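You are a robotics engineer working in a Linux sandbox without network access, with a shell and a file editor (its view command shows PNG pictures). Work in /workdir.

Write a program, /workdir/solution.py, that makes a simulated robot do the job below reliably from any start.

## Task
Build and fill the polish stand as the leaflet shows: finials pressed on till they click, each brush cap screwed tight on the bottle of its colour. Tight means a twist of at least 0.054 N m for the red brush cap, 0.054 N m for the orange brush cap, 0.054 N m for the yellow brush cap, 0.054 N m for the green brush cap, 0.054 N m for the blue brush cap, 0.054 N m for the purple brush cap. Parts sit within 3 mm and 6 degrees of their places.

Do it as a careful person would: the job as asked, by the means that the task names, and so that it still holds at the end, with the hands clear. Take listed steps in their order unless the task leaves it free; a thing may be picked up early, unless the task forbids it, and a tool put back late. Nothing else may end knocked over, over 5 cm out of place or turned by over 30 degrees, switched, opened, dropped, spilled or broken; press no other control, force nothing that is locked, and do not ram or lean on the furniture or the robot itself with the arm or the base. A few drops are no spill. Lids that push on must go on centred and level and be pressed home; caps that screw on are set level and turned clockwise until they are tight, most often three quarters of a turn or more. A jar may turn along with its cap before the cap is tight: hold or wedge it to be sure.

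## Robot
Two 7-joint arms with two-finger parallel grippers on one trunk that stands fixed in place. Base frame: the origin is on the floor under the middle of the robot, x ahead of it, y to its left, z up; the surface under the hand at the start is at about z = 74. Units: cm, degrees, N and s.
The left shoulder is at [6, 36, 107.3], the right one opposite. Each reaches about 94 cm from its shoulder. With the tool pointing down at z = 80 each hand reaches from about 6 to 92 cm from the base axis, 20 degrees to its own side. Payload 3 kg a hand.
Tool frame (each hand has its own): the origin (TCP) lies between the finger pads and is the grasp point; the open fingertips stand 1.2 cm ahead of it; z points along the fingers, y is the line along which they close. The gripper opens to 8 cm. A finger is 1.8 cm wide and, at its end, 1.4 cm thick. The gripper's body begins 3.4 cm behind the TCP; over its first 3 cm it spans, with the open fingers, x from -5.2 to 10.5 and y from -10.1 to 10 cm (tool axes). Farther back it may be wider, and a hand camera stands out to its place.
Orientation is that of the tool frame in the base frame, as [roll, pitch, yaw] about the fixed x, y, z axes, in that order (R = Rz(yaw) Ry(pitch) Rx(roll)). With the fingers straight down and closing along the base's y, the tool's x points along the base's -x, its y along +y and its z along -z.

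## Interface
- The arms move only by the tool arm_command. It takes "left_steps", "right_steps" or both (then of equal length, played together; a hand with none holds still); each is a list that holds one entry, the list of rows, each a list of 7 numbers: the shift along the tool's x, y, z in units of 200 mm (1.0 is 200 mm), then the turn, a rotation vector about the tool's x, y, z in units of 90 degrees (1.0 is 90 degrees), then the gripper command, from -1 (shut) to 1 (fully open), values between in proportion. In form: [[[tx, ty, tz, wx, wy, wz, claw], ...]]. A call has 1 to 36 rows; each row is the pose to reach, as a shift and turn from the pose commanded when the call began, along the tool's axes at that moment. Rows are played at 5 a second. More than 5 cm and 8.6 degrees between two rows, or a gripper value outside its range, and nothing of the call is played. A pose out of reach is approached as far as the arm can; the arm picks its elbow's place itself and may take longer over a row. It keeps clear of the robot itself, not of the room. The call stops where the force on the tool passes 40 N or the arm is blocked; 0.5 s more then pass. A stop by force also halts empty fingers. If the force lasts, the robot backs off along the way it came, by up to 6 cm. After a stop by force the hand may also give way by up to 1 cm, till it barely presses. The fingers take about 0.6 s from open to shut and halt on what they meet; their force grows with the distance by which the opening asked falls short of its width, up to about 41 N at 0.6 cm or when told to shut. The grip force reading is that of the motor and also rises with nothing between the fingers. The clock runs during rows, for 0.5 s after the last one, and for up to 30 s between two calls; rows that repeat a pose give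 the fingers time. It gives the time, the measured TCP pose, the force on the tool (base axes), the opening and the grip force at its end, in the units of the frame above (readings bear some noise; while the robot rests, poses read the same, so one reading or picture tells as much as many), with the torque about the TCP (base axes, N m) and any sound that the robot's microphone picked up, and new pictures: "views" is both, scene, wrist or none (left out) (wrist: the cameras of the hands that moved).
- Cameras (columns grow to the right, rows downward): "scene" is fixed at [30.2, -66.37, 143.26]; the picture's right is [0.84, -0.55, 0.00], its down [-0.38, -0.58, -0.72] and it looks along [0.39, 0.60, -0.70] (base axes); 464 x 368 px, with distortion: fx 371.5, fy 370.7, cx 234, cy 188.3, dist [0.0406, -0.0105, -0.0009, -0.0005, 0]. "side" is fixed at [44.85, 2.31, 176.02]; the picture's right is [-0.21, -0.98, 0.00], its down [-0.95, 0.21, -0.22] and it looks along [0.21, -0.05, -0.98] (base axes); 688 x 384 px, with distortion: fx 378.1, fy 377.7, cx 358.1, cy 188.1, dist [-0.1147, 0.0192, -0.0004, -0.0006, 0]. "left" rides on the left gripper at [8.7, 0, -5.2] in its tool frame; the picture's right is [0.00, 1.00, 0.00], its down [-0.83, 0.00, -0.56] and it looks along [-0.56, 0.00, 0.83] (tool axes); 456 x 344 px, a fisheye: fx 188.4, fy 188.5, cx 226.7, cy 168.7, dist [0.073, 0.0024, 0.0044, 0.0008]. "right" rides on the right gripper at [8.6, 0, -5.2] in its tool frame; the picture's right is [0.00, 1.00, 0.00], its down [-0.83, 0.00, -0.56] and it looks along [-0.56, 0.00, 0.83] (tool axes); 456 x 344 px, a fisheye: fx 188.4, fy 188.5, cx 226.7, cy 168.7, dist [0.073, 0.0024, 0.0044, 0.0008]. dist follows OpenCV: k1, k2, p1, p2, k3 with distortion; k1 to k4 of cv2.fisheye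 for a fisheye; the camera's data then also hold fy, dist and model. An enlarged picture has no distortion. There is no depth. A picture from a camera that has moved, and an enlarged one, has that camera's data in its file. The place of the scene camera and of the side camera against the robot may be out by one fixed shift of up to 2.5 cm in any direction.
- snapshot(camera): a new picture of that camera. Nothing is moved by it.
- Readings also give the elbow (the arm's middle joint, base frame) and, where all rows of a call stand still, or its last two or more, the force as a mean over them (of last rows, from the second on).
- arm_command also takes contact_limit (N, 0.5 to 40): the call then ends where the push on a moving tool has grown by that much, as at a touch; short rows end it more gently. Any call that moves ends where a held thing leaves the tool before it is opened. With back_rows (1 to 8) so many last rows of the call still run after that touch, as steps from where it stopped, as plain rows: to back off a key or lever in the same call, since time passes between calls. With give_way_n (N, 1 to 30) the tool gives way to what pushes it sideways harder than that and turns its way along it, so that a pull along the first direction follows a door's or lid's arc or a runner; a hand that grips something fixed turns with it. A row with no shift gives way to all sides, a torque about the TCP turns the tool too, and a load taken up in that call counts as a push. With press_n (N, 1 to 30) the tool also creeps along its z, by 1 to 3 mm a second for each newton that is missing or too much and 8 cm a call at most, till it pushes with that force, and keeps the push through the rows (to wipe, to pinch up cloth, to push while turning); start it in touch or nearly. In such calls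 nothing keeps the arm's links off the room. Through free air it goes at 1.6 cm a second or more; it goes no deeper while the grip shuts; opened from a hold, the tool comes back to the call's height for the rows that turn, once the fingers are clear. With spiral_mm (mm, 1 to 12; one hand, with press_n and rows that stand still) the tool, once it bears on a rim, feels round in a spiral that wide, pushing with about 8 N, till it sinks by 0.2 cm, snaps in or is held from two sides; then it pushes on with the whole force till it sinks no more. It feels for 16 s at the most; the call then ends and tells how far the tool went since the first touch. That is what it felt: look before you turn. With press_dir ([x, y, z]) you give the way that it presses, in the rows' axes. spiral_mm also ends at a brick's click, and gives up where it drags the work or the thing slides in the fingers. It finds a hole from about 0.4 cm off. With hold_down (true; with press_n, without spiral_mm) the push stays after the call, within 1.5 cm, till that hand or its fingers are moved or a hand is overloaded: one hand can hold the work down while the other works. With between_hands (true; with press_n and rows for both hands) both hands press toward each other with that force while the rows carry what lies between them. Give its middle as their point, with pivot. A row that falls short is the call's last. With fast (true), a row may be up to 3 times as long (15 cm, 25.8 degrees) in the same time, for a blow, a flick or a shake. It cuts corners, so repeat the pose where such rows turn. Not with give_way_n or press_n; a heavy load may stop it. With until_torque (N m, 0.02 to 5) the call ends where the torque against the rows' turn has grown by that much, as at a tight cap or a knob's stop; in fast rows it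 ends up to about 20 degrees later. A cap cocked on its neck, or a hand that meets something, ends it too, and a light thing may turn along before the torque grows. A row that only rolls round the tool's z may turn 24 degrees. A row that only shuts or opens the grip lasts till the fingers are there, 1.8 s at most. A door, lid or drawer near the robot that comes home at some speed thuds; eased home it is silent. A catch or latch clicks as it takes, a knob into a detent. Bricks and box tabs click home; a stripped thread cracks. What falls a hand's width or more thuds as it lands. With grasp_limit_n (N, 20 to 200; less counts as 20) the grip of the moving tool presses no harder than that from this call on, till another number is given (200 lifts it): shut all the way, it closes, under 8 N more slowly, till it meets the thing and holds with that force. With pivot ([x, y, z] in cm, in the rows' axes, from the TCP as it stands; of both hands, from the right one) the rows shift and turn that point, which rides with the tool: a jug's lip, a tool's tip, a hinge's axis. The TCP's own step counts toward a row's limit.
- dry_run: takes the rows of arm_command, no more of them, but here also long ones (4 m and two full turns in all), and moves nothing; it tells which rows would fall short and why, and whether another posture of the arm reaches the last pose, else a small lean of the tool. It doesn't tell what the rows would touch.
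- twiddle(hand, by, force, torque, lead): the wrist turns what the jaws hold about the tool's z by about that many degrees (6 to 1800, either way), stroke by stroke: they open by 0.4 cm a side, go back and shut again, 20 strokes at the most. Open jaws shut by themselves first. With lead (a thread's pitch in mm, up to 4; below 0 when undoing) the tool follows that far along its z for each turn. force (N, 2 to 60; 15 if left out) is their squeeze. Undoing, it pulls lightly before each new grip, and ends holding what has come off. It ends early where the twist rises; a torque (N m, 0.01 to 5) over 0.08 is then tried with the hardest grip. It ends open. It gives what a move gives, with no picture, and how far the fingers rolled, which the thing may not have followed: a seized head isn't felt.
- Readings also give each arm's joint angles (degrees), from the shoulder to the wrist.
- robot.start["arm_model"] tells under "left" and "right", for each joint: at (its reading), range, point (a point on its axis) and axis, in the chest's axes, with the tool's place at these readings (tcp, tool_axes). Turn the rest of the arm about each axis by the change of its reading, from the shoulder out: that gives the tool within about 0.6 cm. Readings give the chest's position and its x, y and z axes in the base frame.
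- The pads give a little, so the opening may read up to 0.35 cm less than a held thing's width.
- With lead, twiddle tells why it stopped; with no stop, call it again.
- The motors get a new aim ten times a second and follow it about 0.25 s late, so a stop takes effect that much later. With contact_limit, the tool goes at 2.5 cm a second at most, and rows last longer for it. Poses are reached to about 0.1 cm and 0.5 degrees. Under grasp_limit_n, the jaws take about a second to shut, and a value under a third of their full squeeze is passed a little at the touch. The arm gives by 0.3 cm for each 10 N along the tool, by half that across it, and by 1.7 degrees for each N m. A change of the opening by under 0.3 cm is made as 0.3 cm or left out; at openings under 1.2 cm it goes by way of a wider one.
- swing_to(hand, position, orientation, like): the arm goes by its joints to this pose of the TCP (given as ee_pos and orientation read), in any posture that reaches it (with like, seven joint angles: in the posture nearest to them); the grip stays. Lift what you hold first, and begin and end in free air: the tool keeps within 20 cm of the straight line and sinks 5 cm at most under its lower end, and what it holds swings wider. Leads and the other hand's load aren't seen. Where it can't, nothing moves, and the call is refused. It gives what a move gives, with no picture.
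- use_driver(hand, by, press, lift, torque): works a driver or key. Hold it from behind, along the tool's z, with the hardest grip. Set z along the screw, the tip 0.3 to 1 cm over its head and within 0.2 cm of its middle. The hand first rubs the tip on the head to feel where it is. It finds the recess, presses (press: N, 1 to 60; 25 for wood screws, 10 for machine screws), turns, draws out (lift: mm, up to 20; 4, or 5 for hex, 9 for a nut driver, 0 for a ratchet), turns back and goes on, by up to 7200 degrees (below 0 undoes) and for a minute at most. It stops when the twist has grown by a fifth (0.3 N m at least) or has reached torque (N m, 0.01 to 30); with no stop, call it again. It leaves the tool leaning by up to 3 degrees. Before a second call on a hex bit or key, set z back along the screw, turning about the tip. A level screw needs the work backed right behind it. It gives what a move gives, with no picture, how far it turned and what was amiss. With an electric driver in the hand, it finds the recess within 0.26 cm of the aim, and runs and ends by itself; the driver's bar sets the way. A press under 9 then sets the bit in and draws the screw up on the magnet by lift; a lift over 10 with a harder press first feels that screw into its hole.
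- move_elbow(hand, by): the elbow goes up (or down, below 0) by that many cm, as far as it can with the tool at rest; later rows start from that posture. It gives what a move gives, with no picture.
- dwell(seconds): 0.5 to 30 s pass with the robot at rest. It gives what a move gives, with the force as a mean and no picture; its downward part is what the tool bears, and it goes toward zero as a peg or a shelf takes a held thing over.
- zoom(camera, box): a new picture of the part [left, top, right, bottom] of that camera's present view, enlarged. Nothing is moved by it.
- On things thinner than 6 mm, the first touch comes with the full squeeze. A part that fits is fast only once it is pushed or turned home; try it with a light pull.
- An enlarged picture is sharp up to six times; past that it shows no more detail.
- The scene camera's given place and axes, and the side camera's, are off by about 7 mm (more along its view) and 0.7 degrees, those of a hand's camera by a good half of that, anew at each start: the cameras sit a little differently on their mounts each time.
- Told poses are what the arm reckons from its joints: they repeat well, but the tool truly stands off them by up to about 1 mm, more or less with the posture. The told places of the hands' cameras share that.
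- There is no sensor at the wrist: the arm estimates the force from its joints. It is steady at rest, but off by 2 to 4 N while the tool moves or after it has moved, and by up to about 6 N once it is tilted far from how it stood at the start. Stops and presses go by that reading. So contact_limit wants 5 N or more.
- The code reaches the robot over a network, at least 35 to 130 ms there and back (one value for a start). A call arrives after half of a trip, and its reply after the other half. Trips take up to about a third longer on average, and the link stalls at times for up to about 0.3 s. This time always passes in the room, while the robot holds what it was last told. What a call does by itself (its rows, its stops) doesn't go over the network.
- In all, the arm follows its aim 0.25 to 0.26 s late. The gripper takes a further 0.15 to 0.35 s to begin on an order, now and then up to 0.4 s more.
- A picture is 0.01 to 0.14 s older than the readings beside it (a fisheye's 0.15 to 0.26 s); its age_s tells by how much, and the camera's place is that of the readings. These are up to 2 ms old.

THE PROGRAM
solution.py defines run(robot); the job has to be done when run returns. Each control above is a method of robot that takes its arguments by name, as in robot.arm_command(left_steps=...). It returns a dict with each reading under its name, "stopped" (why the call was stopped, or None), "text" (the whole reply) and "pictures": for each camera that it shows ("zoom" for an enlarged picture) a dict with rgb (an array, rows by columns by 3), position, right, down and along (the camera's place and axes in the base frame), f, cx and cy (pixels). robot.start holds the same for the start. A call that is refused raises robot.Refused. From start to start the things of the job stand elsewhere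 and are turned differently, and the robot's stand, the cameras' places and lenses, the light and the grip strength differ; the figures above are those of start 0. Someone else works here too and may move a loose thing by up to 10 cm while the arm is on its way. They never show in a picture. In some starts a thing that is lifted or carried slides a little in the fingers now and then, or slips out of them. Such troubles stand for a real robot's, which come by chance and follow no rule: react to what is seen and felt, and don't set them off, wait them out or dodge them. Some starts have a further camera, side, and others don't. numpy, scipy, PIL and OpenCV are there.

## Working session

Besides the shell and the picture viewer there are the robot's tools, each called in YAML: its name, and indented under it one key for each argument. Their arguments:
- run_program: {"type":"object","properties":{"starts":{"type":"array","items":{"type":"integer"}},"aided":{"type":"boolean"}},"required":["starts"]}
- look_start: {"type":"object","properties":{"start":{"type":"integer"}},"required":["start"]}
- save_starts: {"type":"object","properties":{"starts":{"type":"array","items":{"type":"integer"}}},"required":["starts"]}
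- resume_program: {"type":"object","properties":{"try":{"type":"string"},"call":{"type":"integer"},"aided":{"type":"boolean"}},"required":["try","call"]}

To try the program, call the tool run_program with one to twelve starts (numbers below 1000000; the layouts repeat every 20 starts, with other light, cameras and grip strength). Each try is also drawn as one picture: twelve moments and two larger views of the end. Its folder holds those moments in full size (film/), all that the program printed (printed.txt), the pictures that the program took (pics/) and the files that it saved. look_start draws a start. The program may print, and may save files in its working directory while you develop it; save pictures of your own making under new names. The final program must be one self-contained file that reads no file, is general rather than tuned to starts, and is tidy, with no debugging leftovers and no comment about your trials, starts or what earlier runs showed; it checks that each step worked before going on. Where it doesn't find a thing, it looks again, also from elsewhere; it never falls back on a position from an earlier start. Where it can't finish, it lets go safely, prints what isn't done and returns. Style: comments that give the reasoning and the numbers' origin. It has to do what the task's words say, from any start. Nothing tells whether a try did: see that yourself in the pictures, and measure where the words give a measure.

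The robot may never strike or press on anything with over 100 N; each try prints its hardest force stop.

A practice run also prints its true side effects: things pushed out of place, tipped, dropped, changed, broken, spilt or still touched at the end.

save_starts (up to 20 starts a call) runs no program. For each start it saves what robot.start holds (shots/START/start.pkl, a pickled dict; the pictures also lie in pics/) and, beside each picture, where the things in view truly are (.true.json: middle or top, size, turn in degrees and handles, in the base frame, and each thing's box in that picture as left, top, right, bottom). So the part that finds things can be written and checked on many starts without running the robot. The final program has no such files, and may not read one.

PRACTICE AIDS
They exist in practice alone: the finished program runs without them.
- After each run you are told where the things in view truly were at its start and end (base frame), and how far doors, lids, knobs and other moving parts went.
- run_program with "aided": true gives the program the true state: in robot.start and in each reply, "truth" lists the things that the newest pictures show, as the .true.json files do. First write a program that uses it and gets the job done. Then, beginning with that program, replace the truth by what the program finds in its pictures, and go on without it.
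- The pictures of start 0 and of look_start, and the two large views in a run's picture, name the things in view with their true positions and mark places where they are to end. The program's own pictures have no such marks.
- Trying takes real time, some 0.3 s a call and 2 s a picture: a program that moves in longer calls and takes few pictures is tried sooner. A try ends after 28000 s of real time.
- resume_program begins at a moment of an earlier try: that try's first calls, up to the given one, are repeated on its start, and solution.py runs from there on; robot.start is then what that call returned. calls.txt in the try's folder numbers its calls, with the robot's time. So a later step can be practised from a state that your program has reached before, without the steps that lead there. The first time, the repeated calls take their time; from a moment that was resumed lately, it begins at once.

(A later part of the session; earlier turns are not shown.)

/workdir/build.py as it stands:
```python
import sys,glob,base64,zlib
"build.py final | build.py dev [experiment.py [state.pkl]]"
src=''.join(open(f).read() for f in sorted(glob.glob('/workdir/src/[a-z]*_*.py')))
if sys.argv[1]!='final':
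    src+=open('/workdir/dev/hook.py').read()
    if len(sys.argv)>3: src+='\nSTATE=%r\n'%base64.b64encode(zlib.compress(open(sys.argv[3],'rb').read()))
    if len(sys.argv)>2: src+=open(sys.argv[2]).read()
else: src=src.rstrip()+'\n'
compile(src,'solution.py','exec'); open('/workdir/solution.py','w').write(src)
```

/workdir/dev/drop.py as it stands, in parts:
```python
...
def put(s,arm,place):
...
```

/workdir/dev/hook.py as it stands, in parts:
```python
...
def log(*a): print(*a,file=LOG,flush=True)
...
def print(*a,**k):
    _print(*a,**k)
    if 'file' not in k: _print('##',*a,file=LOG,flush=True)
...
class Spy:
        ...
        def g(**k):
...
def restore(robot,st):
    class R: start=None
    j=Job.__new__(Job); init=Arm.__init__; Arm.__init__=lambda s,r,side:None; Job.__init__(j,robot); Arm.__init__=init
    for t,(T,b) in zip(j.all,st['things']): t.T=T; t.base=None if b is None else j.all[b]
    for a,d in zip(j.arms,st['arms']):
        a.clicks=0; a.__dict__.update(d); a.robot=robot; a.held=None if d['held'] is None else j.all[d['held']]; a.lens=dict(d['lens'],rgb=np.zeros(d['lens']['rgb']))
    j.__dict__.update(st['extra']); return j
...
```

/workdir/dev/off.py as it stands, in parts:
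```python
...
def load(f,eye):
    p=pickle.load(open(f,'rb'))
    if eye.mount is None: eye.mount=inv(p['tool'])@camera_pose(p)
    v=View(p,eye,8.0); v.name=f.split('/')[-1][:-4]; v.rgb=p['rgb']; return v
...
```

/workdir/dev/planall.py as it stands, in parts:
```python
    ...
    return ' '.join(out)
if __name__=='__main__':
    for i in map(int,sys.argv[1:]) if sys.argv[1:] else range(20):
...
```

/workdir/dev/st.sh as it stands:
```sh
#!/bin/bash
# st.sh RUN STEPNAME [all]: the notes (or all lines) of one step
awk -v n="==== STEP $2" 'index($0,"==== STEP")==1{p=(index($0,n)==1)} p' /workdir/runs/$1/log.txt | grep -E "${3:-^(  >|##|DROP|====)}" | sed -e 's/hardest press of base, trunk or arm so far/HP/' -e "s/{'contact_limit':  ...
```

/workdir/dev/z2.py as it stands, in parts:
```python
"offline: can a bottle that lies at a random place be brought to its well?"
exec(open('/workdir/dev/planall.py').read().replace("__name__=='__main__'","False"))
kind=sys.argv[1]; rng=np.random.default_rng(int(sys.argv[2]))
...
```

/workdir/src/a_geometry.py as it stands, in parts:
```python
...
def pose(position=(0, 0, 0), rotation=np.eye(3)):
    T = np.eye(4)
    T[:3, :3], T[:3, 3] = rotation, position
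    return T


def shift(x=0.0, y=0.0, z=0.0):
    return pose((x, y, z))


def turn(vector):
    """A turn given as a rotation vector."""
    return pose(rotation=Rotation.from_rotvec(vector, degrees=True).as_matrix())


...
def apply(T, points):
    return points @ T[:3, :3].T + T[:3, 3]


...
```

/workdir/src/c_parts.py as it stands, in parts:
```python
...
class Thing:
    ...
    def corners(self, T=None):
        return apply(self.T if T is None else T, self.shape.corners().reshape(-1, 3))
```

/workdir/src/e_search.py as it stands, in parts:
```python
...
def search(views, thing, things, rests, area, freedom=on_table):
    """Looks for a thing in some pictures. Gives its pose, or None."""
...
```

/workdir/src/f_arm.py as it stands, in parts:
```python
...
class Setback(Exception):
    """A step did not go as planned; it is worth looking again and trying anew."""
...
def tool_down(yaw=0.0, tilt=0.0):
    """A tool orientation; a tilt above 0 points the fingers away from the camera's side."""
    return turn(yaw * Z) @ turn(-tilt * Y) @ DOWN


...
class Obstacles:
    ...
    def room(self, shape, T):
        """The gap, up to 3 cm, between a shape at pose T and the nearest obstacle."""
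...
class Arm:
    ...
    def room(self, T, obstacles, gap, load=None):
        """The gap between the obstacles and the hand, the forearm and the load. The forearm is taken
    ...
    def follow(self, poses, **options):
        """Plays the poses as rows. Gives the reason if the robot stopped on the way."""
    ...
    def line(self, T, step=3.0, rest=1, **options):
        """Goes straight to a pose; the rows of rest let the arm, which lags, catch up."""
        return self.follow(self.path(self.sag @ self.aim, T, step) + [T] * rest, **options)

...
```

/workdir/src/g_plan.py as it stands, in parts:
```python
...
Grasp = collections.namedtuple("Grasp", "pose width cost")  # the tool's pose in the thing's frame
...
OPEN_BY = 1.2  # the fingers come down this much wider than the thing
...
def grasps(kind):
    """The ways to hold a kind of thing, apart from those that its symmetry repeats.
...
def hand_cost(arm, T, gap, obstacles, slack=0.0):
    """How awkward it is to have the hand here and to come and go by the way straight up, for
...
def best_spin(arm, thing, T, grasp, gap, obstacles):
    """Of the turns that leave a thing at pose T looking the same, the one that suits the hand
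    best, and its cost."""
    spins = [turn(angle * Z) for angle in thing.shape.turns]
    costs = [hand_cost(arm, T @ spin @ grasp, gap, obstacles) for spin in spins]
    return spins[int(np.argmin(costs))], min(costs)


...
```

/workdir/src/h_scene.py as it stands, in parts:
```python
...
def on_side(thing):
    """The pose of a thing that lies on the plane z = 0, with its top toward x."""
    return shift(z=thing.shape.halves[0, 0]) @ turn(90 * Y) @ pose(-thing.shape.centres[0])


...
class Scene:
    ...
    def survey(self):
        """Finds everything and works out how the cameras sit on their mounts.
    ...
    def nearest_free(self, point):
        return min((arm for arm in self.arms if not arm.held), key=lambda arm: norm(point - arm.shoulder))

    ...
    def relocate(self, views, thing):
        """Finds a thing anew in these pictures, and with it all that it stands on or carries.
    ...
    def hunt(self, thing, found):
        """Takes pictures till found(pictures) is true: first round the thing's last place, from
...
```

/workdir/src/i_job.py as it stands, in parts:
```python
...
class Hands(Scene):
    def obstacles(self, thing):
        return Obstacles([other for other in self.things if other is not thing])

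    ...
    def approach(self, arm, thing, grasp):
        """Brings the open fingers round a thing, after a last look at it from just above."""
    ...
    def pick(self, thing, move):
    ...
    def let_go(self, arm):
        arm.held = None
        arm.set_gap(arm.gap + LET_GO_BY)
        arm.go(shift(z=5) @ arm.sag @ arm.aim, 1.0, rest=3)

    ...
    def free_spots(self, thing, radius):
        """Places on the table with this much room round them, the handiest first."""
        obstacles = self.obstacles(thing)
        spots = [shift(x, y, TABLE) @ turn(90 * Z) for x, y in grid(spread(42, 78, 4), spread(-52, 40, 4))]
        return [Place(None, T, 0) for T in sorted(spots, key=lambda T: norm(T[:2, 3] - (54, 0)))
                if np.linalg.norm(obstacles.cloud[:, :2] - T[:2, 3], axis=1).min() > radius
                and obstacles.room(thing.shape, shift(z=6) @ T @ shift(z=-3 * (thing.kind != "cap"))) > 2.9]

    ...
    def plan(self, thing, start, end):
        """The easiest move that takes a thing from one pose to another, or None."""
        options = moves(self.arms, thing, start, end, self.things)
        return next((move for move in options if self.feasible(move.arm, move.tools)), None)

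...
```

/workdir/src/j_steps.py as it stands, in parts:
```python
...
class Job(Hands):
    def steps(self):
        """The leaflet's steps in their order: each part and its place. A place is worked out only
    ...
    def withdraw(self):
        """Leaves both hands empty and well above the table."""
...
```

```bash
cd /workdir && W=230 dev/st.sh 039_start142 "blue bottle" . | head -64 | tail -48
```

```text
DROP blue bottle [59.17 -7.74 86.51 -0. -0.2 -3.53]
237 506 r 2 [59.21, -7.92, 89.64] [179.9, 0.2, -93.4] F [-0.9, 1.3, -1.9] g 3.78 0.1 
238 507 r 2 [59.21, -7.91, 89.64] [179.9, 0.2, -93.4] F [-0.8, 1.3, -2.0] g 0.0 25.6 
## Setback at the blue bottle: the blue bottle was dropped.
239 509 r 2 [59.21, -7.92, 89.64] [179.9, 0.2, -93.4] F [-0.9, 1.3, -2.0] g 0.81 0.1 
240 512 r 10 c15 [59.17, -7.92, 93.59] [179.9, 0.2, -93.4] F [-0.3, 0.8, -1.5] g 0.81 0.0 
241 515 r 16 [52.05, -7.83, 102.19] [-180.0, -10.1, 179.8] F [0.0, 1.1, -2.7] g 0.81 0.1 
243 519 r 14 [57.85, -12.57, 102.71] [179.9, -15.0, -105.3] F [-1.7, 1.0, -2.9] g 0.81 0.1 
 > seated blue bottle 0.18 [-0.01 0.01 0.37 -0.09 0.1 -0.01]
 > fallen blue bottle 0.88
245 530 r 13 [45.81, -19.29, 95.96] [179.9, -9.7, 179.9] F [-0.3, 2.1, -0.8] g 0.81 0.1 
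247 534 r 14 [48.41, -20.87, 95.91] [179.8, -14.9, -105.3] F [-2.7, 1.2, -1.7] g 0.81 0.0 
249 539 r 20 [49.64, -20.61, 95.98] [179.9, -25.0, 120.0] F [-0.9, 2.1, -0.3] g 0.81 0.1 
250 540 r 2 [49.64, -20.61, 95.97] [179.9, -25.0, 120.1] F [-0.9, 2.1, -0.3] g 0.81 0.0 
 > inspect 0.94 [ 47.43 -18.25 75.36 28.6 87.74 -28.31] [ 0.81 -0.59 -0.02]
 > found blue bottle [ 47.43 -18.25 75.36 28.6 87.74 -28.31]
252 dry_run every row is in reach
 > plan blue bottle right [ -0.5 0. 3.43 0. 125. 0. ] 5.37
253 547 r 2 [49.64, -20.61, 95.97] [179.9, -25.0, 120.1] F [-0.9, 2.0, -0.4] g 3.81 0.1 
254 550 r 8 [50.16, -20.39, 81.76] [179.8, -36.1, 143.7] F [0.1, 1.0, -0.6] g 3.81 0.0 
 > confirm blue bottle 0.97 [-0. 0.04 0.02 0.28 0. 0. ]
 measure [64] sag [ 0.14 -0.08 0.06] blue bottle 0.85/89 [0. 0.01 0. ]
256 551 r 3 c10 [50.22, -20.33, 79.45] [-179.7, -36.0, 143.4] F [0.1, 0.5, -0.3] g 3.81 0.1 
257 554 r 11 c10 [50.21, -20.37, 75.92] [-179.7, -36.0, 143.0] F [-0.2, 1.3, -0.1] g 3.81 0.2 
258 555 r 2 [50.21, -20.37, 75.92] [-179.7, -36.0, 143.0] F [-0.1, 1.3, -0.1] g 2.55 31.8 
 measure [65] sag [ 0.06 -0.04 0. ] blue bottle 0.77/84 [-0. -0.06 0. ]
 > grip [-0.06 -0.03 0.06 0.01 0.02 -0.12]
260 558 r 8 [50.22, -20.35, 81.38] [-179.6, -36.0, 143.0] F [-0.1, 1.4, -3.0] g 2.55 31.9 
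261 dry_run every row is in reach
262 559 r 2 [50.17, -20.35, 87.93] [-179.6, -36.0, 142.9] F [-0.8, 1.7, -2.6] g 2.55 31.5 
263 563 r 16 [68.53, -20.01, 88.08] [179.9, 54.9, 177.1] F [-3.0, 0.3, -3.4] g 2.55 32.1 
264 563 r 4 [68.52, -20.04, 88.07] [-179.8, 54.9, 177.4] F [-3.0, 0.5, -3.7] g 2.55 32.0 right hand out of reach, approached as far as the arm can: row 1 (row 1: joint 6 at its end (1 is at the shoulder); short by 2.1 cm and 0.0 d
## Setback at the blue bottle: the right hand was stopped: out of reach.
265 566 r 10 c15 [68.52, -20.1, 92.07] [-179.9, 54.9, 177.3] F [-2.0, 0.3, -3.3] g 2.55 32.3 
266 568 r 5 [62.78, -19.99, 92.21] [-179.3, 54.8, 177.6] F [-1.9, 0.8, -4.3] g 2.55 32.0 right hand out of reach, approached as far as the arm can: row 2 (row 2: joint 6 at its end (1 is at the shoulder); short by 1.9 cm and 0.0 d
## Setback at the blue bottle: the right hand was stopped: out of reach.
267 571 r 10 c15 [62.83, -20.05, 96.15] [-179.4, 54.8, 177.5] F [-1.3, 0.5, -3.4] g 2.55 31.8 
268 573 r 4 [49.39, -20.0, 96.25] [-179.4, 54.8, 177.5] F [-1.2, -1.0, -2.9] g 2.55 32.0 
269 574 r 7 [49.35, -20.13, 95.01] [-179.4, 54.7, 177.0] F [-1.3, 0.7, -2.2] g 2.58 32.2 right hand out of reach, approached as far as the arm can: row 1 (row 1: joint 6 at its end (1 is at the shoulder); short by 2.5 cm and 0.0 d
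## Setback at the blue bottle: the right hand was stopped: out of reach.
270 577 r 10 c15 [49.31, -20.16, 98.94] [-179.4, 54.7, 177.0] F [-3.0, -1.3, -4.6] g 2.55 31.5 
271 581 r 14 [52.65, -38.19, 101.36] [-179.7, 31.6, 178.3] F [-1.3, 0.0, -1.6] g 2.55 32.4 right hand out of reach, approached as far as the arm can: row 5 (row 5: joint 6, 7 at its end (1 is at the shoulder); short by 1.0 cm and 
## Setback at the blue bottle: the right hand was stopped: out of reach.
272 583 r 10 [52.63, -38.74, 101.34] [-179.7, 31.6, 178.8] F [-1.2, 2.5, -2.8] g 2.55 32.1 right hand out of reach, approached as far as the arm can: row 1 (row 1: joint 6, 7 at its end (1 is at the shoulder); short by 3.1 cm and 
## Setback at the blue bottle: the right hand was stopped: out of reach.
273 584 r 10 [52.71, -39.18, 101.33] [-179.8, 31.1, 178.8] F [-1.1, 2.5, -2.4] g 2.55 32.1 right hand out of reach, approached as far as the arm can: row 1 (row 1: joint 6, 7 at its end (1 is at the shoulder); short by 3.0 cm and 
## Setback at the blue bottle: the right hand was stopped: out of reach.
274 586 r 9 [52.71, -39.73, 101.23] [-179.9, 31.1, 178.7] F [-2.1, 0.8, -1.9] g 2.55 32.5 right hand out of reach, approached as far as the arm can: row 1 (row 1: joint 6, 7 at its end (1 is at the shoulder); short by 3.4 cm and 5
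```

```bash
cd /workdir && cat dev/ik.py | head -70; python3 - <<'EOF'
import pickle,glob
s=pickle.load(open(sorted(glob.glob('/workdir/shots/*/start.pkl'))[0],'rb'))
m=s['arm_model']['right']
print(m if not isinstance(m,dict) else '\n'.join(f'{k}: {v}' for k,v in m.items()))
EOF
grep -m3 "joint 6" runs/039_start142/log.txt | cut -c1-700; tail -5 runs/039_start142/calls.txt | cut -c1-300
```

```text
"offline numeric IK on the told arm model"
import numpy as np,pickle
from scipy.spatial.transform import Rotation as R
class Kin:
    def __init__(s,side,start=None):
        st=start or pickle.load(open('/workdir/shots/0/start.pkl','rb')); m=st['arm_model'][side]
        s.at=np.radians(m['at']); s.rng=np.radians(m['range']); s.p=np.array(m['point'])+st['chest position']; s.a=np.array(m['axis']); s.a/=np.linalg.norm(s.a,axis=1)[:,None]
        s.tcp=np.array(m['tcp'])+st['chest position']; s.R=np.array(m['tool_axes']).T
    def fk(s,q):
        N=len(q); Rm=np.tile(np.eye(3),(N,1,1)); t=np.zeros((N,3)); P=[];A=[]
        for i in range(7):
            P.append(Rm@s.p[i]+t); A.append(Rm@s.a[i])
            r=R.from_rotvec(np.outer(q[:,i]-s.at[i],s.a[i])).as_matrix()
            t=t+(Rm@(s.p[i]-r@s.p[i])[...,None])[...,0]; Rm=Rm@r
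        return Rm@s.tcp+t,Rm@s.R,np.stack(P,1),np.stack(A,1)
    def solve(s,T,q,it=60,margin=0):
        q=q.copy(); lo,hi=s.rng[:,0]+np.radians(margin),s.rng[:,1]-np.radians(margin)
        for _ in range(it):
            p,Rm,P,A=s.fk(q)
            e=np.c_[(T[...,:3,3]-p)/30,R.from_matrix(T[...,:3,:3]@Rm.transpose(0,2,1)).as_rotvec()]
            J=np.concatenate([np.cross(A,p[:,None]-P)/30,A],2).transpose(0,2,1)
            for k in range(2):
                d=(J.transpose(0,2,1)@np.linalg.solve(J@J.transpose(0,2,1)+1e-3*np.eye(6),e[...,None]))[...,0]
                blk=((q<=lo)&(d<0))|((q>=hi)&(d>0)); J=J*~blk[:,None,:]
            d*=np.minimum(1,0.3/(abs(d).max(1,keepdims=True)+1e-9)); q=np.clip(q+d,lo,hi)
        p,Rm,P,A=s.fk(q)
        return q,np.linalg.norm(T[...,:3,3]-p,axis=1)+30*R.from_matrix(T[...,:3,:3]@Rm.transpose(0,2,1)).magnitude(),P
at: [5.59, 6.45, 1.81, 113.97, -0.32, 59.49, 7.61]
range: [[-164.0, 164.0], [-99.0, 99.0], [-164.0, 164.0], [6.0, 174.0], [-164.0, 164.0], [-33.0, 179.0], [-209.0, 119.0]]
point: [[6.0, -36.0, 0.0], [6.0, -36.0, 0.0], [9.53, -35.65, 31.4], [17.66, -34.6, 30.47], [54.64, -29.75, 18.15], [54.64, -29.75, 18.15], [63.38, -28.61, 7.46]]
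axis: [[0.0, 0.0, 1.0], [-0.0974, 0.9952, 0.0], [0.1118, 0.0109, 0.9937], [-0.1287, 0.9917, 0.0036], [0.855, 0.1128, -0.5062], [-0.1315, 0.9913, -0.0013], [0.0019, -0.0011, -1.0]]
slides: [False, False, False, False, False, False, False]
tcp: [63.4, -28.62, -2.54]
tool_axes: [[-1.0, 0.001, -0.0019], [0.001, 1.0, -0.0011], [0.0019, -0.0011, -1.0]]
264 563 r  4  [68.52, -20.04, 88.07] [-179.8, 54.9, 177.4] F [-3.0, 0.5, -3.7] g 2.55 32.0 right hand out of reach, approached as far as the arm can: row 1 (row 1: joint 6 at its end (1 is at the shoulder); short by 2.1 cm and 0.0 degrees)
266 568 r  5  [62.78, -19.99, 92.21] [-179.3, 54.8, 177.6] F [-1.9, 0.8, -4.3] g 2.55 32.0 right hand out of reach, approached as far as the arm can: row 2 (row 2: joint 6 at its end (1 is at the shoulder); short by 1.9 cm and 0.0 degrees)
269 574 r  7  [49.35, -20.13, 95.01] [-179.4, 54.7, 177.0] F [-1.3, 0.7, -2.2] g 2.58 32.2 right hand out of reach, approached as far as the arm can: row 1 (row 1: joint 6 at its end (1 is at the shoulder); short by 2.5 cm and 0.0 degrees)
473 998.4 s arm_command
474 1000.6 s arm_command
475 1000.7 s zoom
476 1003.8 s arm_command
477 1004.8 s arm_command
```

```bash
cd /workdir && W=200 dev/st.sh 039_start142 "blue bottle" . | tail -22;  W=200 dev/st.sh 039_start142 "purple bottle" . | head -60
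```

```text
269 574 r 7 [49.35, -20.13, 95.01] [-179.4, 54.7, 177.0] F [-1.3, 0.7, -2.2] g 2.58 32.2 right hand out of reach, approached as far as the arm can: row 1 (row 1: joint 6 at its end (1 is at the should
## Setback at the blue bottle: the right hand was stopped: out of reach.
270 577 r 10 c15 [49.31, -20.16, 98.94] [-179.4, 54.7, 177.0] F [-3.0, -1.3, -4.6] g 2.55 31.5 
271 581 r 14 [52.65, -38.19, 101.36] [-179.7, 31.6, 178.3] F [-1.3, 0.0, -1.6] g 2.55 32.4 right hand out of reach, approached as far as the arm can: row 5 (row 5: joint 6, 7 at its end (1 is at the s
## Setback at the blue bottle: the right hand was stopped: out of reach.
272 583 r 10 [52.63, -38.74, 101.34] [-179.7, 31.6, 178.8] F [-1.2, 2.5, -2.8] g 2.55 32.1 right hand out of reach, approached as far as the arm can: row 1 (row 1: joint 6, 7 at its end (1 is at the s
## Setback at the blue bottle: the right hand was stopped: out of reach.
273 584 r 10 [52.71, -39.18, 101.33] [-179.8, 31.1, 178.8] F [-1.1, 2.5, -2.4] g 2.55 32.1 right hand out of reach, approached as far as the arm can: row 1 (row 1: joint 6, 7 at its end (1 is at the s
## Setback at the blue bottle: the right hand was stopped: out of reach.
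274 586 r 9 [52.71, -39.73, 101.23] [-179.9, 31.1, 178.7] F [-2.1, 0.8, -1.9] g 2.55 32.5 right hand out of reach, approached as far as the arm can: row 1 (row 1: joint 6, 7 at its end (1 is at the sh
## Setback at the blue bottle: the right hand was stopped: out of reach.
## FAILED blue bottle the right hand was stopped: out of reach
275 587 r 9 [52.8, -40.24, 101.16] [180.0, 30.6, 178.6] F [-1.6, 1.2, -2.4] g 2.55 31.9 right hand out of reach, approached as far as the arm can: row 1 (row 1: joint 6, 7 at its end (1 is at the shou
276 592 r 20 c6 [52.83, -40.26, 95.29] [180.0, 30.6, 178.6] F [-1.9, 0.2, -0.8] g 2.55 32.3 
277 596 r 20 c6 [52.78, -40.26, 89.27] [180.0, 30.6, 178.6] F [-1.1, 1.1, -0.5] g 2.55 32.4 
278 601 r 20 c6 [52.81, -40.31, 83.33] [180.0, 30.6, 178.6] F [-1.4, 1.2, -0.5] g 2.58 31.5 
279 605 r 20 c6 [52.84, -40.31, 78.89] [-180.0, 30.5, 178.7] F [-1.2, 1.7, -0.9] g 2.55 32.7 right hand out of reach, approached as far as the arm can: row 16 (row 16: joint 6 at its end (1 is at the 
280 606 r 2 [52.85, -40.32, 78.89] [-179.5, 30.4, 178.9] F [-1.6, 1.9, -1.1] g 3.25 0.1 
281 608 r 8 [52.83, -40.3, 83.88] [-179.5, 30.4, 178.9] F [-0.3, 0.9, -2.3] g 3.25 0.0 
282 613 r 13 [52.86, -40.25, 106.03] [-179.4, 30.3, 179.4] F [-1.4, 1.1, -4.4] g 3.25 0.0 
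283 614 l 2 [57.03, 62.0, 106.08] [-180.0, 0.0, 179.8] F [-0.3, 0.7, -0.1] g 3.28 0.1 
== saved 07 call 283
==== STEP purple bottle cpu 162
 > plan purple bottle right [ 0. 0. 3.2 127.28 -127.28 -0. ] 0.61
284 615 r 2 [52.87, -40.26, 106.02] [-179.4, 30.3, 179.4] F [-1.2, 1.0, -4.1] g 3.75 0.0 
285 620 r 20 [55.55, -1.16, 82.99] [179.6, -0.3, -62.6] F [-1.0, 0.6, -0.5] g 3.75 0.1 
286 621 r 2 [55.54, -1.25, 83.02] [179.7, -0.3, -62.7] F [-1.3, 0.6, -0.5] g 3.75 0.0 
 > resync [-0.14 -0.03 -0.2 ]
 > confirm purple bottle 0.91 [ 0.03 -0.05 -0. 0. 0. 0.15]
 measure [66] sag [-0. -0.04 0.07] purple bottle 0.96/110 [0. 0.04 0.01]
288 623 r 3 c10 [55.74, -1.18, 80.79] [-180.0, 0.1, -62.7] F [0.1, 0.9, -1.6] g 3.75 0.0 
289 626 r 11 c10 [55.71, -1.22, 77.23] [-180.0, 0.1, -62.7] F [-0.9, 0.6, -0.4] g 3.75 0.1 
290 627 r 2 [55.72, -1.21, 77.23] [-180.0, 0.1, -62.7] F [-0.9, 0.7, -0.4] g 2.58 31.9 
 measure [67] sag [-0.01 0.02 0.11] purple bottle 0.94/79 [ 0.01 0.02 -0.17]
 > grip [ 0.02 -0.03 0.04 -0.02 -0.01 0.24]
292 629 r 8 [55.77, -1.24, 82.75] [-180.0, 0.1, -62.8] F [-1.7, 1.5, -1.6] g 2.58 31.7 
293 634 r 20 [57.11, -62.14, 104.79] [180.0, -0.1, -180.0] F [0.3, 1.8, -2.6] g 2.58 32.0 
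 > unwind right [ 78.2 -35.1 -93.9 112.6 -37.8 69.6 -1.4]
294 638 r swing_to {'hand': 'right', 'position': [57.11, -62.14, 104.79], 'orientation': [180.0, -0.1, -180.0], 'like': [3.1, -10.5, 4.8, 130.9, 1.0, 59.6, 7.4]} [57.13, -62.15, 104.81] [179.9, 0.1, -
 > unwound [-28.8 5.7 1.8 114.9 -0.1 59.4 -27.1]
295 641 r 10 [67.87, -29.42, 104.76] [179.6, 0.0, -100.5] F [-0.9, 0.3, -2.3] g 2.58 31.9 
DROP purple bottle [ 67.8 -29.32 101.59 -0.04 0.34 -10.74]
296 642 r 2 [67.87, -29.42, 104.71] [179.6, 0.0, -100.5] F [-0.6, 0.4, -1.4] g 3.78 0.2 heard: thud
297 643 r 2 [67.87, -29.42, 104.71] [179.6, 0.0, -100.5] F [-0.5, 0.4, -1.4] g 0.0 24.8 heard: thud, thud, thud, thud
## Setback at the purple bottle: the purple bottle was dropped.
## Setback at the purple bottle: no free way for the right hand.
## Setback at the purple bottle: no free way for the right hand.
## Setback at the purple bottle: no free way for the right hand.
## Setback at the purple bottle: no free way for the right hand.
## Setback at the purple bottle: no free way for the right hand.
## Setback at the purple bottle: no free way for the right hand.
## Setback at the purple bottle: no free way for the right hand.
## FAILED purple bottle no free way for the right hand
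298 645 r 2 [67.86, -29.44, 105.78] [179.6, 0.0, -100.5] F [-0.5, 1.2, -2.1] g 0.0 25.5 
299 646 l 2 [57.04, 61.96, 106.15] [-180.0, 0.0, 179.8] F [-1.1, 1.3, 0.1] g 3.28 0.0 
== saved 08 call 299
```

```bash
cd /workdir && cat > dev/z4.py <<'EOF'
exec(open('/workdir/dev/planall.py').read().replace("__name__=='__main__'","False"))
import re
def cases(run='039',only=None):
    for d in sorted(glob.glob(f'runs/{run}_*')):
        for k,s in enumerate(open(d+'/log.txt').read().split('==== STEP ')[1:]):
            m=re.search(r'> found (\w+ bottle|finial|\w+ cap) \[([^\]]*)\]\n## Setback[^\n]*neither hand',s)
            if m and (only is None or any(o in d+m[1] for o in only)):
                j=restore(None,pickle.load(open(f'{d}/st_{k:02d}.pkl','rb')))
                t,p=list(j.steps())[k]; v=np.array(m[2].split(),float); t.T=pose(v[:3])@turn(v[3:]); t.base=None
                yield d[-3:],j,t,p
if __name__=='__main__':
  for n,j,t,p in cases():
    obs=j.obstacles(t); mid=pose(apply(t.T,t.shape.centres[0]))
    res=[]
    for skew in (0,15,-15,30,-30):
        S=mid@turn(skew*Z)@inv(mid)@t.T
        res.append(sum(best_spin(a,t,S,g.pose,g.width+OPEN_BY+abs(skew)/22,obs)[1]<math.inf for a in j.arms for g in grasps(t.kind)))
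    top=t.corners()[:,2].max()
    drag=sum(hand_cost(a,shift(*mid[:2,3],top)@tool_down(y,0)@shift(z=-1.2),0,obs)<math.inf for a in j.arms for y in range(0,360,30))
    ways=[max([k for k in range(0,9) if all(obs.room(t.shape,turn(h*Z)@shift(q)@turn(-h*Z)@shift(z=1)@t.T)>.5 for q in range(1,k+1))]) for h in range(0,360,30)]
    print(n,t.name,mid[:3,3].round(1),'skew',res,'drag',drag,ways,'room',round(obs.room(t.shape,shift(z=1)@t.T),2),flush=True)
EOF
python3 dev/z4.py
```

```text
140 purple bottle [72.1  2.  75.2] skew [np.int64(0), np.int64(0), np.int64(2), np.int64(0), np.int64(0)] drag 4 [8, 4, 3, 0, 0, 0, 0, 0, 0, 0, 8, 8] room 0.27
140 red bottle [65.8 10.8 75.2] skew [np.int64(0), np.int64(0), np.int64(0), np.int64(4), np.int64(0)] drag 6 [6, 7, 8, 8, 8, 8, 8, 0, 0, 0, 0, 0] room 0.76
144 blue bottle [61.8 -8.2 76.5] skew [0, 0, 0, 0, 0] drag 11 [0, 0, 0, 0, 0, 0, 0, 0, 0, 0, 0, 0] room -0.94
145 yellow bottle [65.5 -9.6 78.9] skew [np.int64(0), np.int64(0), np.int64(0), np.int64(0), np.int64(0)] drag 20 [0, 0, 0, 0, 0, 0, 0, 0, 0, 0, 0, 0] room 0.24
146 blue bottle [ 62.6 -10.   78.9] skew [np.int64(0), np.int64(0), np.int64(0), np.int64(24), np.int64(0)] drag 20 [0, 0, 0, 0, 0, 8, 8, 8, 8, 0, 0, 0] room 0.14
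149 red bottle [80.2  6.5 75.5] skew [np.int64(0), np.int64(2), np.int64(0), np.int64(0), np.int64(0)] drag 0 [0, 0, 0, 0, 0, 0, 0, 0, 0, 0, 0, 0] room 0.33
149 orange bottle [ 61.4 -10.5  78.9] skew [np.int64(0), np.int64(0), np.int64(0), np.int64(12), np.int64(8)] drag 20 [0, 0, 0, 8, 8, 8, 8, 8, 8, 0, 0, 0] room 0.55
151 yellow bottle [ 64.9 -14.4  80. ] skew [np.int64(0), np.int64(0), np.int64(0), np.int64(0), np.int64(0)] drag 20 [0, 0, 0, 0, 0, 0, 0, 0, 0, 0, 0, 0] room 0.19
155 orange bottle [ 56.8 -15.4  78.9] skew [np.int64(0), np.int64(0), np.int64(0), np.int64(0), np.int64(0)] drag 21 [0, 0, 0, 0, 0, 0, 1, 8, 0, 0, 0, 0] room -0.13
159 green bottle [67.  15.3 75.3] skew [np.int64(0), np.int64(0), np.int64(1), np.int64(0), np.int64(0)] drag 2 [0, 0, 1, 0, 0, 0, 0, 0, 0, 0, 0, 0] room -0.13
159 purple bottle [66.3 -2.5 75.3] skew [np.int64(0), np.int64(0), np.int64(0), np.int64(6), np.int64(0)] drag 9 [2, 1, 2, 6, 8, 8, 1, 0, 0, 0, 0, 0] room 0.69
```

```bash
cd /workdir && cat > dev/x13.py <<'EOF'
def drag(job,t,d,press):
    arm=job.nearest_free(t.T[:3,3]); c=t.corners(); top=shift(*c.mean(0)[:2],c[:,2].max())
    obs=job.obstacles(t)
    T=min((top@tool_down(y)@shift(z=-1.3) for y in range(0,360,30)),key=lambda T:hand_cost(arm,T,0,obs)+hand_cost(arm,pose(d)@T,0,obs))
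    job.approach(arm,t,Grasp(inv(t.T)@T,-OPEN_BY,0))
    a=arm.sag@arm.aim
    arm.follow([a]*4,press_n=press); arm.aim=arm.told
    arm.line(pose(d)@arm.sag@arm.aim,0.4,press_n=press); arm.aim=arm.told
    job.let_go(arm); before=c.mean(0)
    job.hunt(t,lambda v: job.relocate(v,t))
    print('DRAG',t.name,d,press,(t.corners().mean(0)-before).round(1))
def run(robot):
  try:
    job=Job(Spy(robot)); job.survey()
    drag(job,job.riser,np.array([0,-4.,0]),6)
    t=min(job.bottles.values(),key=lambda b:b.T[0,3])
    spot=job.free_spots(t,14)[0]; spot=spot._replace(seat=spot.seat@on_side(t))
    for yaw in (0,45,90,135,180,225,270):
        s=spot._replace(seat=pose(spot.seat[:3,3])@turn(yaw*Z)@pose(-spot.seat[:3,3])@spot.seat)
        m=job.plan(t,t.T,s.T)
        if m: break
    job.pick(t,m); job.put(m.arm,s)
    drag(job,t,4*t.T[:3,2],5)
    drag(job,t,-4*np.cross(Z,t.T[:3,2]),5)
    drag(job,t,np.array([0,3.,0]),10)
    job.withdraw()
  except Exception: print(traceback.format_exc()[-1500:])
EOF
python3 build.py dev dev/x13.py
```

```text
(no output)
```

run_program:
  starts: [141,144]

```text
start 141: the program ran to its end; ended at 288 s after 123 calls; force stops 2, the hardest at 40 N; side effects: none; picture: runs/040_start141/film.png
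truly, at the start (base frame, cm): marble slab middle [62.9, -17.1, 78.0], turned -93.0 degrees; riser block middle [74.5, -42.4, 75.7], turned -83.0 degrees; well bar middle [47.7, -39.9, 74.7], turned -85.0 degrees; well bar middle [59.1, -44.2, 74.7], turned -77.0 degrees; colour sign middle [83.3, 3.0, 82.6], turned -108.0 degrees; red polish bottle middle [63.9, 10.6, 76.3], turned -105.0 degrees; orange polish bottle middle [51.1, -2.0, 76.3], turned -100.0 degrees; yellow polish bottle middle [54.6, 15.7, 76.3], turned -116.0 degrees; green polish bottle middle [47.6, 17.1, 76.3], turned -62.0 degrees; blue polish bottle middle [57.2, -1.2, 76.3], turned -111.0 degrees; purple polish bottle middle [62.8, 1.4, 76.3], turned -112.0 degrees; brass finial middle [79.8, -21.5, 74.9], turned -69.0 degrees; brass finial middle [82.2, -13.8, 74.9], turned -92.0 degrees; red brush cap middle [73.3, 15.2, 77.8], turned -90.0 degrees; orange brush cap middle [73.4, 2.6, 77.8], turned -90.0 degrees; yellow brush cap middle [73.2, 23.6, 77.8], turned -90.0 degrees
truly, at the end (base frame, cm): marble slab middle [62.9, -17.1, 78.0], turned -93.0 degrees; riser block middle [74.5, -45.9, 75.7], turned -83.0 degrees; well bar middle [47.7, -39.9, 74.7], turned -85.0 degrees; well bar middle [59.1, -44.2, 74.7], turned -77.0 degrees; colour sign middle [83.3, 3.0, 82.6], turned -108.0 degrees; red polish bottle middle [63.9, 10.6, 76.3], turned -105.0 degrees; orange polish bottle middle [51.1, -2.0, 76.3], turned -100.0 degrees; yellow polish bottle middle [54.6, 15.7, 76.3], turned -116.0 degrees; green polish bottle middle [44.5, 31.8, 75.3], turned 0.0 degrees; blue polish bottle middle [57.2, -1.2, 76.3], turned -111.0 degrees; purple polish bottle middle [62.8, 1.4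, 76.3], turned -112.0 degrees; brass finial middle [79.8, -21.5, 74.9], turned -69.0 degrees; brass finial middle [82.2, -13.8, 74.9], turned -92.0 degrees; red brush cap middle [73.3, 15.2, 77.8], turned -90.0 degrees; orange brush cap middle [73.4, 2.6, 77.8], turned -90.0 degrees; yellow brush cap middle [73.2, 23.6, 77.8], turned -90.0 degrees
DRAG riser [ 0. -4.  0.] 6 [ 0.  -3.6  0. ]
DRAG green bottle [0. 4. 0.] 5 [ 0.1  0.4 -0. ]
DRAG green bottle [ 4.    0.03 -0.  ] 5 [2.4 0.  0. ]
DRAG green bottle [0. 3. 0.] 10 [ 0.1  2.9 -0. ]

start 144: the program ran to its end; ended at 322 s after 128 calls; force stops 1, the hardest at 40 N; side effects: none; picture: runs/040_start144/film.png
truly, at the start (base frame, cm): marble slab middle [65.7, -17.1, 78.0], turned -97.0 degrees; riser block middle [75.3, -48.1, 75.7], turned -86.0 degrees; well bar middle [49.1, -43.1, 74.7], turned -78.0 degrees; well bar middle [61.6, -47.8, 74.7], turned -71.0 degrees; colour sign middle [83.6, 7.0, 82.6], turned -86.0 degrees; red polish bottle middle [53.7, 8.4, 76.3], turned -105.0 degrees; orange polish bottle middle [59.6, 2.6, 76.3], turned -73.0 degrees; yellow polish bottle middle [64.1, 10.0, 76.3], turned -86.0 degrees; green polish bottle middle [48.0, 8.5, 76.3], turned -110.0 degrees; blue polish bottle middle [59.8, 8.5, 76.3], turned -85.0 degrees; purple polish bottle middle [65.5, 5.0, 76.3], turned -109.0 degrees; brass finial middle [69.1, -33.2, 74.9], turned -122.0 degrees; brass finial middle [76.9, -33.3, 74.9], turned -79.0 degrees; red brush cap middle [75.3, 15.6, 77.8], turned -95.0 degrees; orange brush cap middle [74.2, 3.0, 77.8], turned -95.0 degrees; yellow brush cap middle [76.0, 23.9, 77.8], turned -95.0 degrees
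truly, at the end (base frame, cm): marble slab middle [65.7, -17.1, 78.0], turned -97.0 degrees; riser block middle [75.4, -48.5, 75.7], turned -86.0 degrees; well bar middle [49.1, -43.1, 74.7], turned -78.0 degrees; well bar middle [61.6, -47.8, 74.7], turned -71.0 degrees; colour sign middle [83.6, 7.0, 82.6], turned -86.0 degrees; red polish bottle middle [53.7, 8.4, 76.3], turned -105.0 degrees; orange polish bottle middle [59.6, 2.6, 76.3], turned -73.0 degrees; yellow polish bottle middle [64.1, 10.0, 76.3], turned -86.0 degrees; green polish bottle middle [45.8, 3.5, 75.3], turned 90.0 degrees; blue polish bottle middle [59.8, 8.5, 76.3], turned -85.0 degrees; purple polish bottle middle [65.5, 5.0, 76.3], turned -109.0 degrees; brass finial middle [69.1, -33.2, 74.9], turned -122.0 degrees; brass finial middle [76.9, -33.3, 74.9], turned -79.0 degrees; red brush cap middle [75.3, 15.6, 77.8], turned -95.0 degrees; orange brush cap middle [74.2, 3.0, 77.8], turned -95.0 degrees; yellow brush cap middle [76.0, 23.9, 77.8], turned -95.0 degrees
DRAG riser [ 0. -4.  0.] 6 [ 0.1 -0.4  0. ]
DRAG green bottle [0. 4. 0.] 5 [-0.1  3.8  0. ]
DRAG green bottle [ 4.   0.1 -0. ] 5 [ 3.8  0.2 -0.2]
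DRAG green bottle [0. 3. 0.] 10 [0.2 2.9 0.2]
```

```bash
cd /workdir; grep -h -A0 "press_n" runs/040_start14[14]/log.txt | cut -c1-420; grep -B3 -m1 "press_n" runs/040_start141/log.txt | cut -c1-200
```

```text
34 90 r  4 {'press_n': 6} [74.52, -42.45, 78.69] [179.9, 0.1, -150.2] F [-2.9, -0.4, 6.1] g 0.0 19.7 
35 92 r  11 {'press_n': 6} [74.56, -46.3, 78.69] [179.8, 0.1, -150.1] F [-0.2, 2.6, 6.0] g 0.0 20.8 
--
65 151 l  4 {'press_n': 5} [42.03, 29.09, 77.81] [-179.9, 0.2, 119.6] F [-2.4, 2.1, 3.5] g 0.0 22.9 
66 152 l  11 {'press_n': 5} [41.99, 30.01, 77.83] [-179.9, 0.3, 119.6] F [-0.9, 2.8, 1.6] g 0.36 0.0 stops so far: 1, the hardest at 40 N | stopped in row 4 (left hand): the force on the tool passed its limit at 40 N (the readings are from after the stop); the commanded pose is now the measured one
--
86 198 l  4 {'press_n': 5} [42.1, 29.61, 77.81] [-180.0, 0.0, 119.7] F [-1.1, 0.8, 5.7] g 0.0 22.5 stops so far: 1, the hardest at 40 N
87 201 l  11 {'press_n': 5} [44.84, 29.66, 77.81] [-180.0, 0.0, 119.7] F [-2.3, 1.9, 0.2] g 0.9 2.1 stops so far: 2, the hardest at 40 N | stopped in row 9 (left hand): the force on the tool passed its limit at 40 N (the readings are from after the stop); the commanded pose is now the measured one
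--
107 247 l  4 {'press_n': 10} [44.45, 29.56, 77.8] [180.0, 0.1, 119.7] F [-2.0, -0.4, 11.4] g 0.0 22.6 stops so far: 2, the hardest at 40 N
108 249 l  9 {'press_n': 10} [44.47, 32.56, 77.81] [180.0, 0.2, 119.7] F [-2.6, -1.4, 10.3] g 0.0 22.5 stops so far: 2, the hardest at 40 N
--
34 90 r  4 {'press_n': 6} [75.39, -48.33, 78.64] [-179.9, 0.2, -150.0] F [-0.6, -1.0, 5.2] g 0.0 20.3 
35 92 r  11 {'press_n': 6} [75.37, -50.27, 78.64] [180.0, 0.1, -150.0] F [-0.8, -0.4, 1.0] g 0.99 0.0 stops so far: 1, the hardest at 40 N | stopped in row 7 (right hand): the force on the tool passed its limit at 40 N (the readings are from after the stop); the commanded pose is now the measured one
--
68 162 r  4 {'press_n': 5} [42.12, -2.85, 77.81] [-179.8, -0.3, -89.6] F [-0.7, -1.4, 5.3] g 0.0 20.2 stops so far: 1, the hardest at 40 N
69 164 r  11 {'press_n': 5} [42.15, 1.13, 77.83] [-179.8, -0.3, -89.6] F [-0.9, -4.2, 7.5] g 0.0 19.7 stops so far: 1, the hardest at 40 N
--
89 214 r  4 {'press_n': 5} [41.93, 0.91, 77.81] [-180.0, 0.1, -89.3] F [-2.1, -1.4, 6.6] g 0.0 20.8 stops so far: 1, the hardest at 40 N
90 216 r  11 {'press_n': 5} [45.93, 1.01, 77.81] [-180.0, 0.1, -89.3] F [-2.9, 0.2, 6.8] g 0.0 20.3 stops so far: 1, the hardest at 40 N
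--
111 274 r  4 {'press_n': 10} [45.83, 1.29, 77.81] [-179.8, 0.1, -90.0] F [-3.0, -2.4, 10.3] g 0.0 20.5 stops so far: 1, the hardest at 40 N
112 277 r  9 {'press_n': 10} [45.94, 4.21, 77.83] [-179.7, 0.0, -90.0] F [0.5, -5.1, 12.7] g 0.0 21.1 stops so far: 1, the hardest at 40 N
   measure [13] sag [ 0.04  0.06 -0.1 ] riser 1.00/106 [-0.01 -0.02 -0.  ]
32 86 r  3 {'contact_limit': 10} [74.45, -42.45, 82.26] [179.7, 0.0, -150.2] F [1.2, -1.0, -0.4] g 0.0 20.2 
33 88 r  11 {'contact_limit': 10} [74.48, -42.45, 78.73] [179.7, 0.0, -150.2] F [0.1, -1.0, -0.8] g 0.0 19.7 
34 90 r  4 {'press_n': 6} [74.52, -42.45, 78.69] [179.9, 0.1, -150.2] F [-2.9, -0.4, 6.1] g 0.0 19.7 
```

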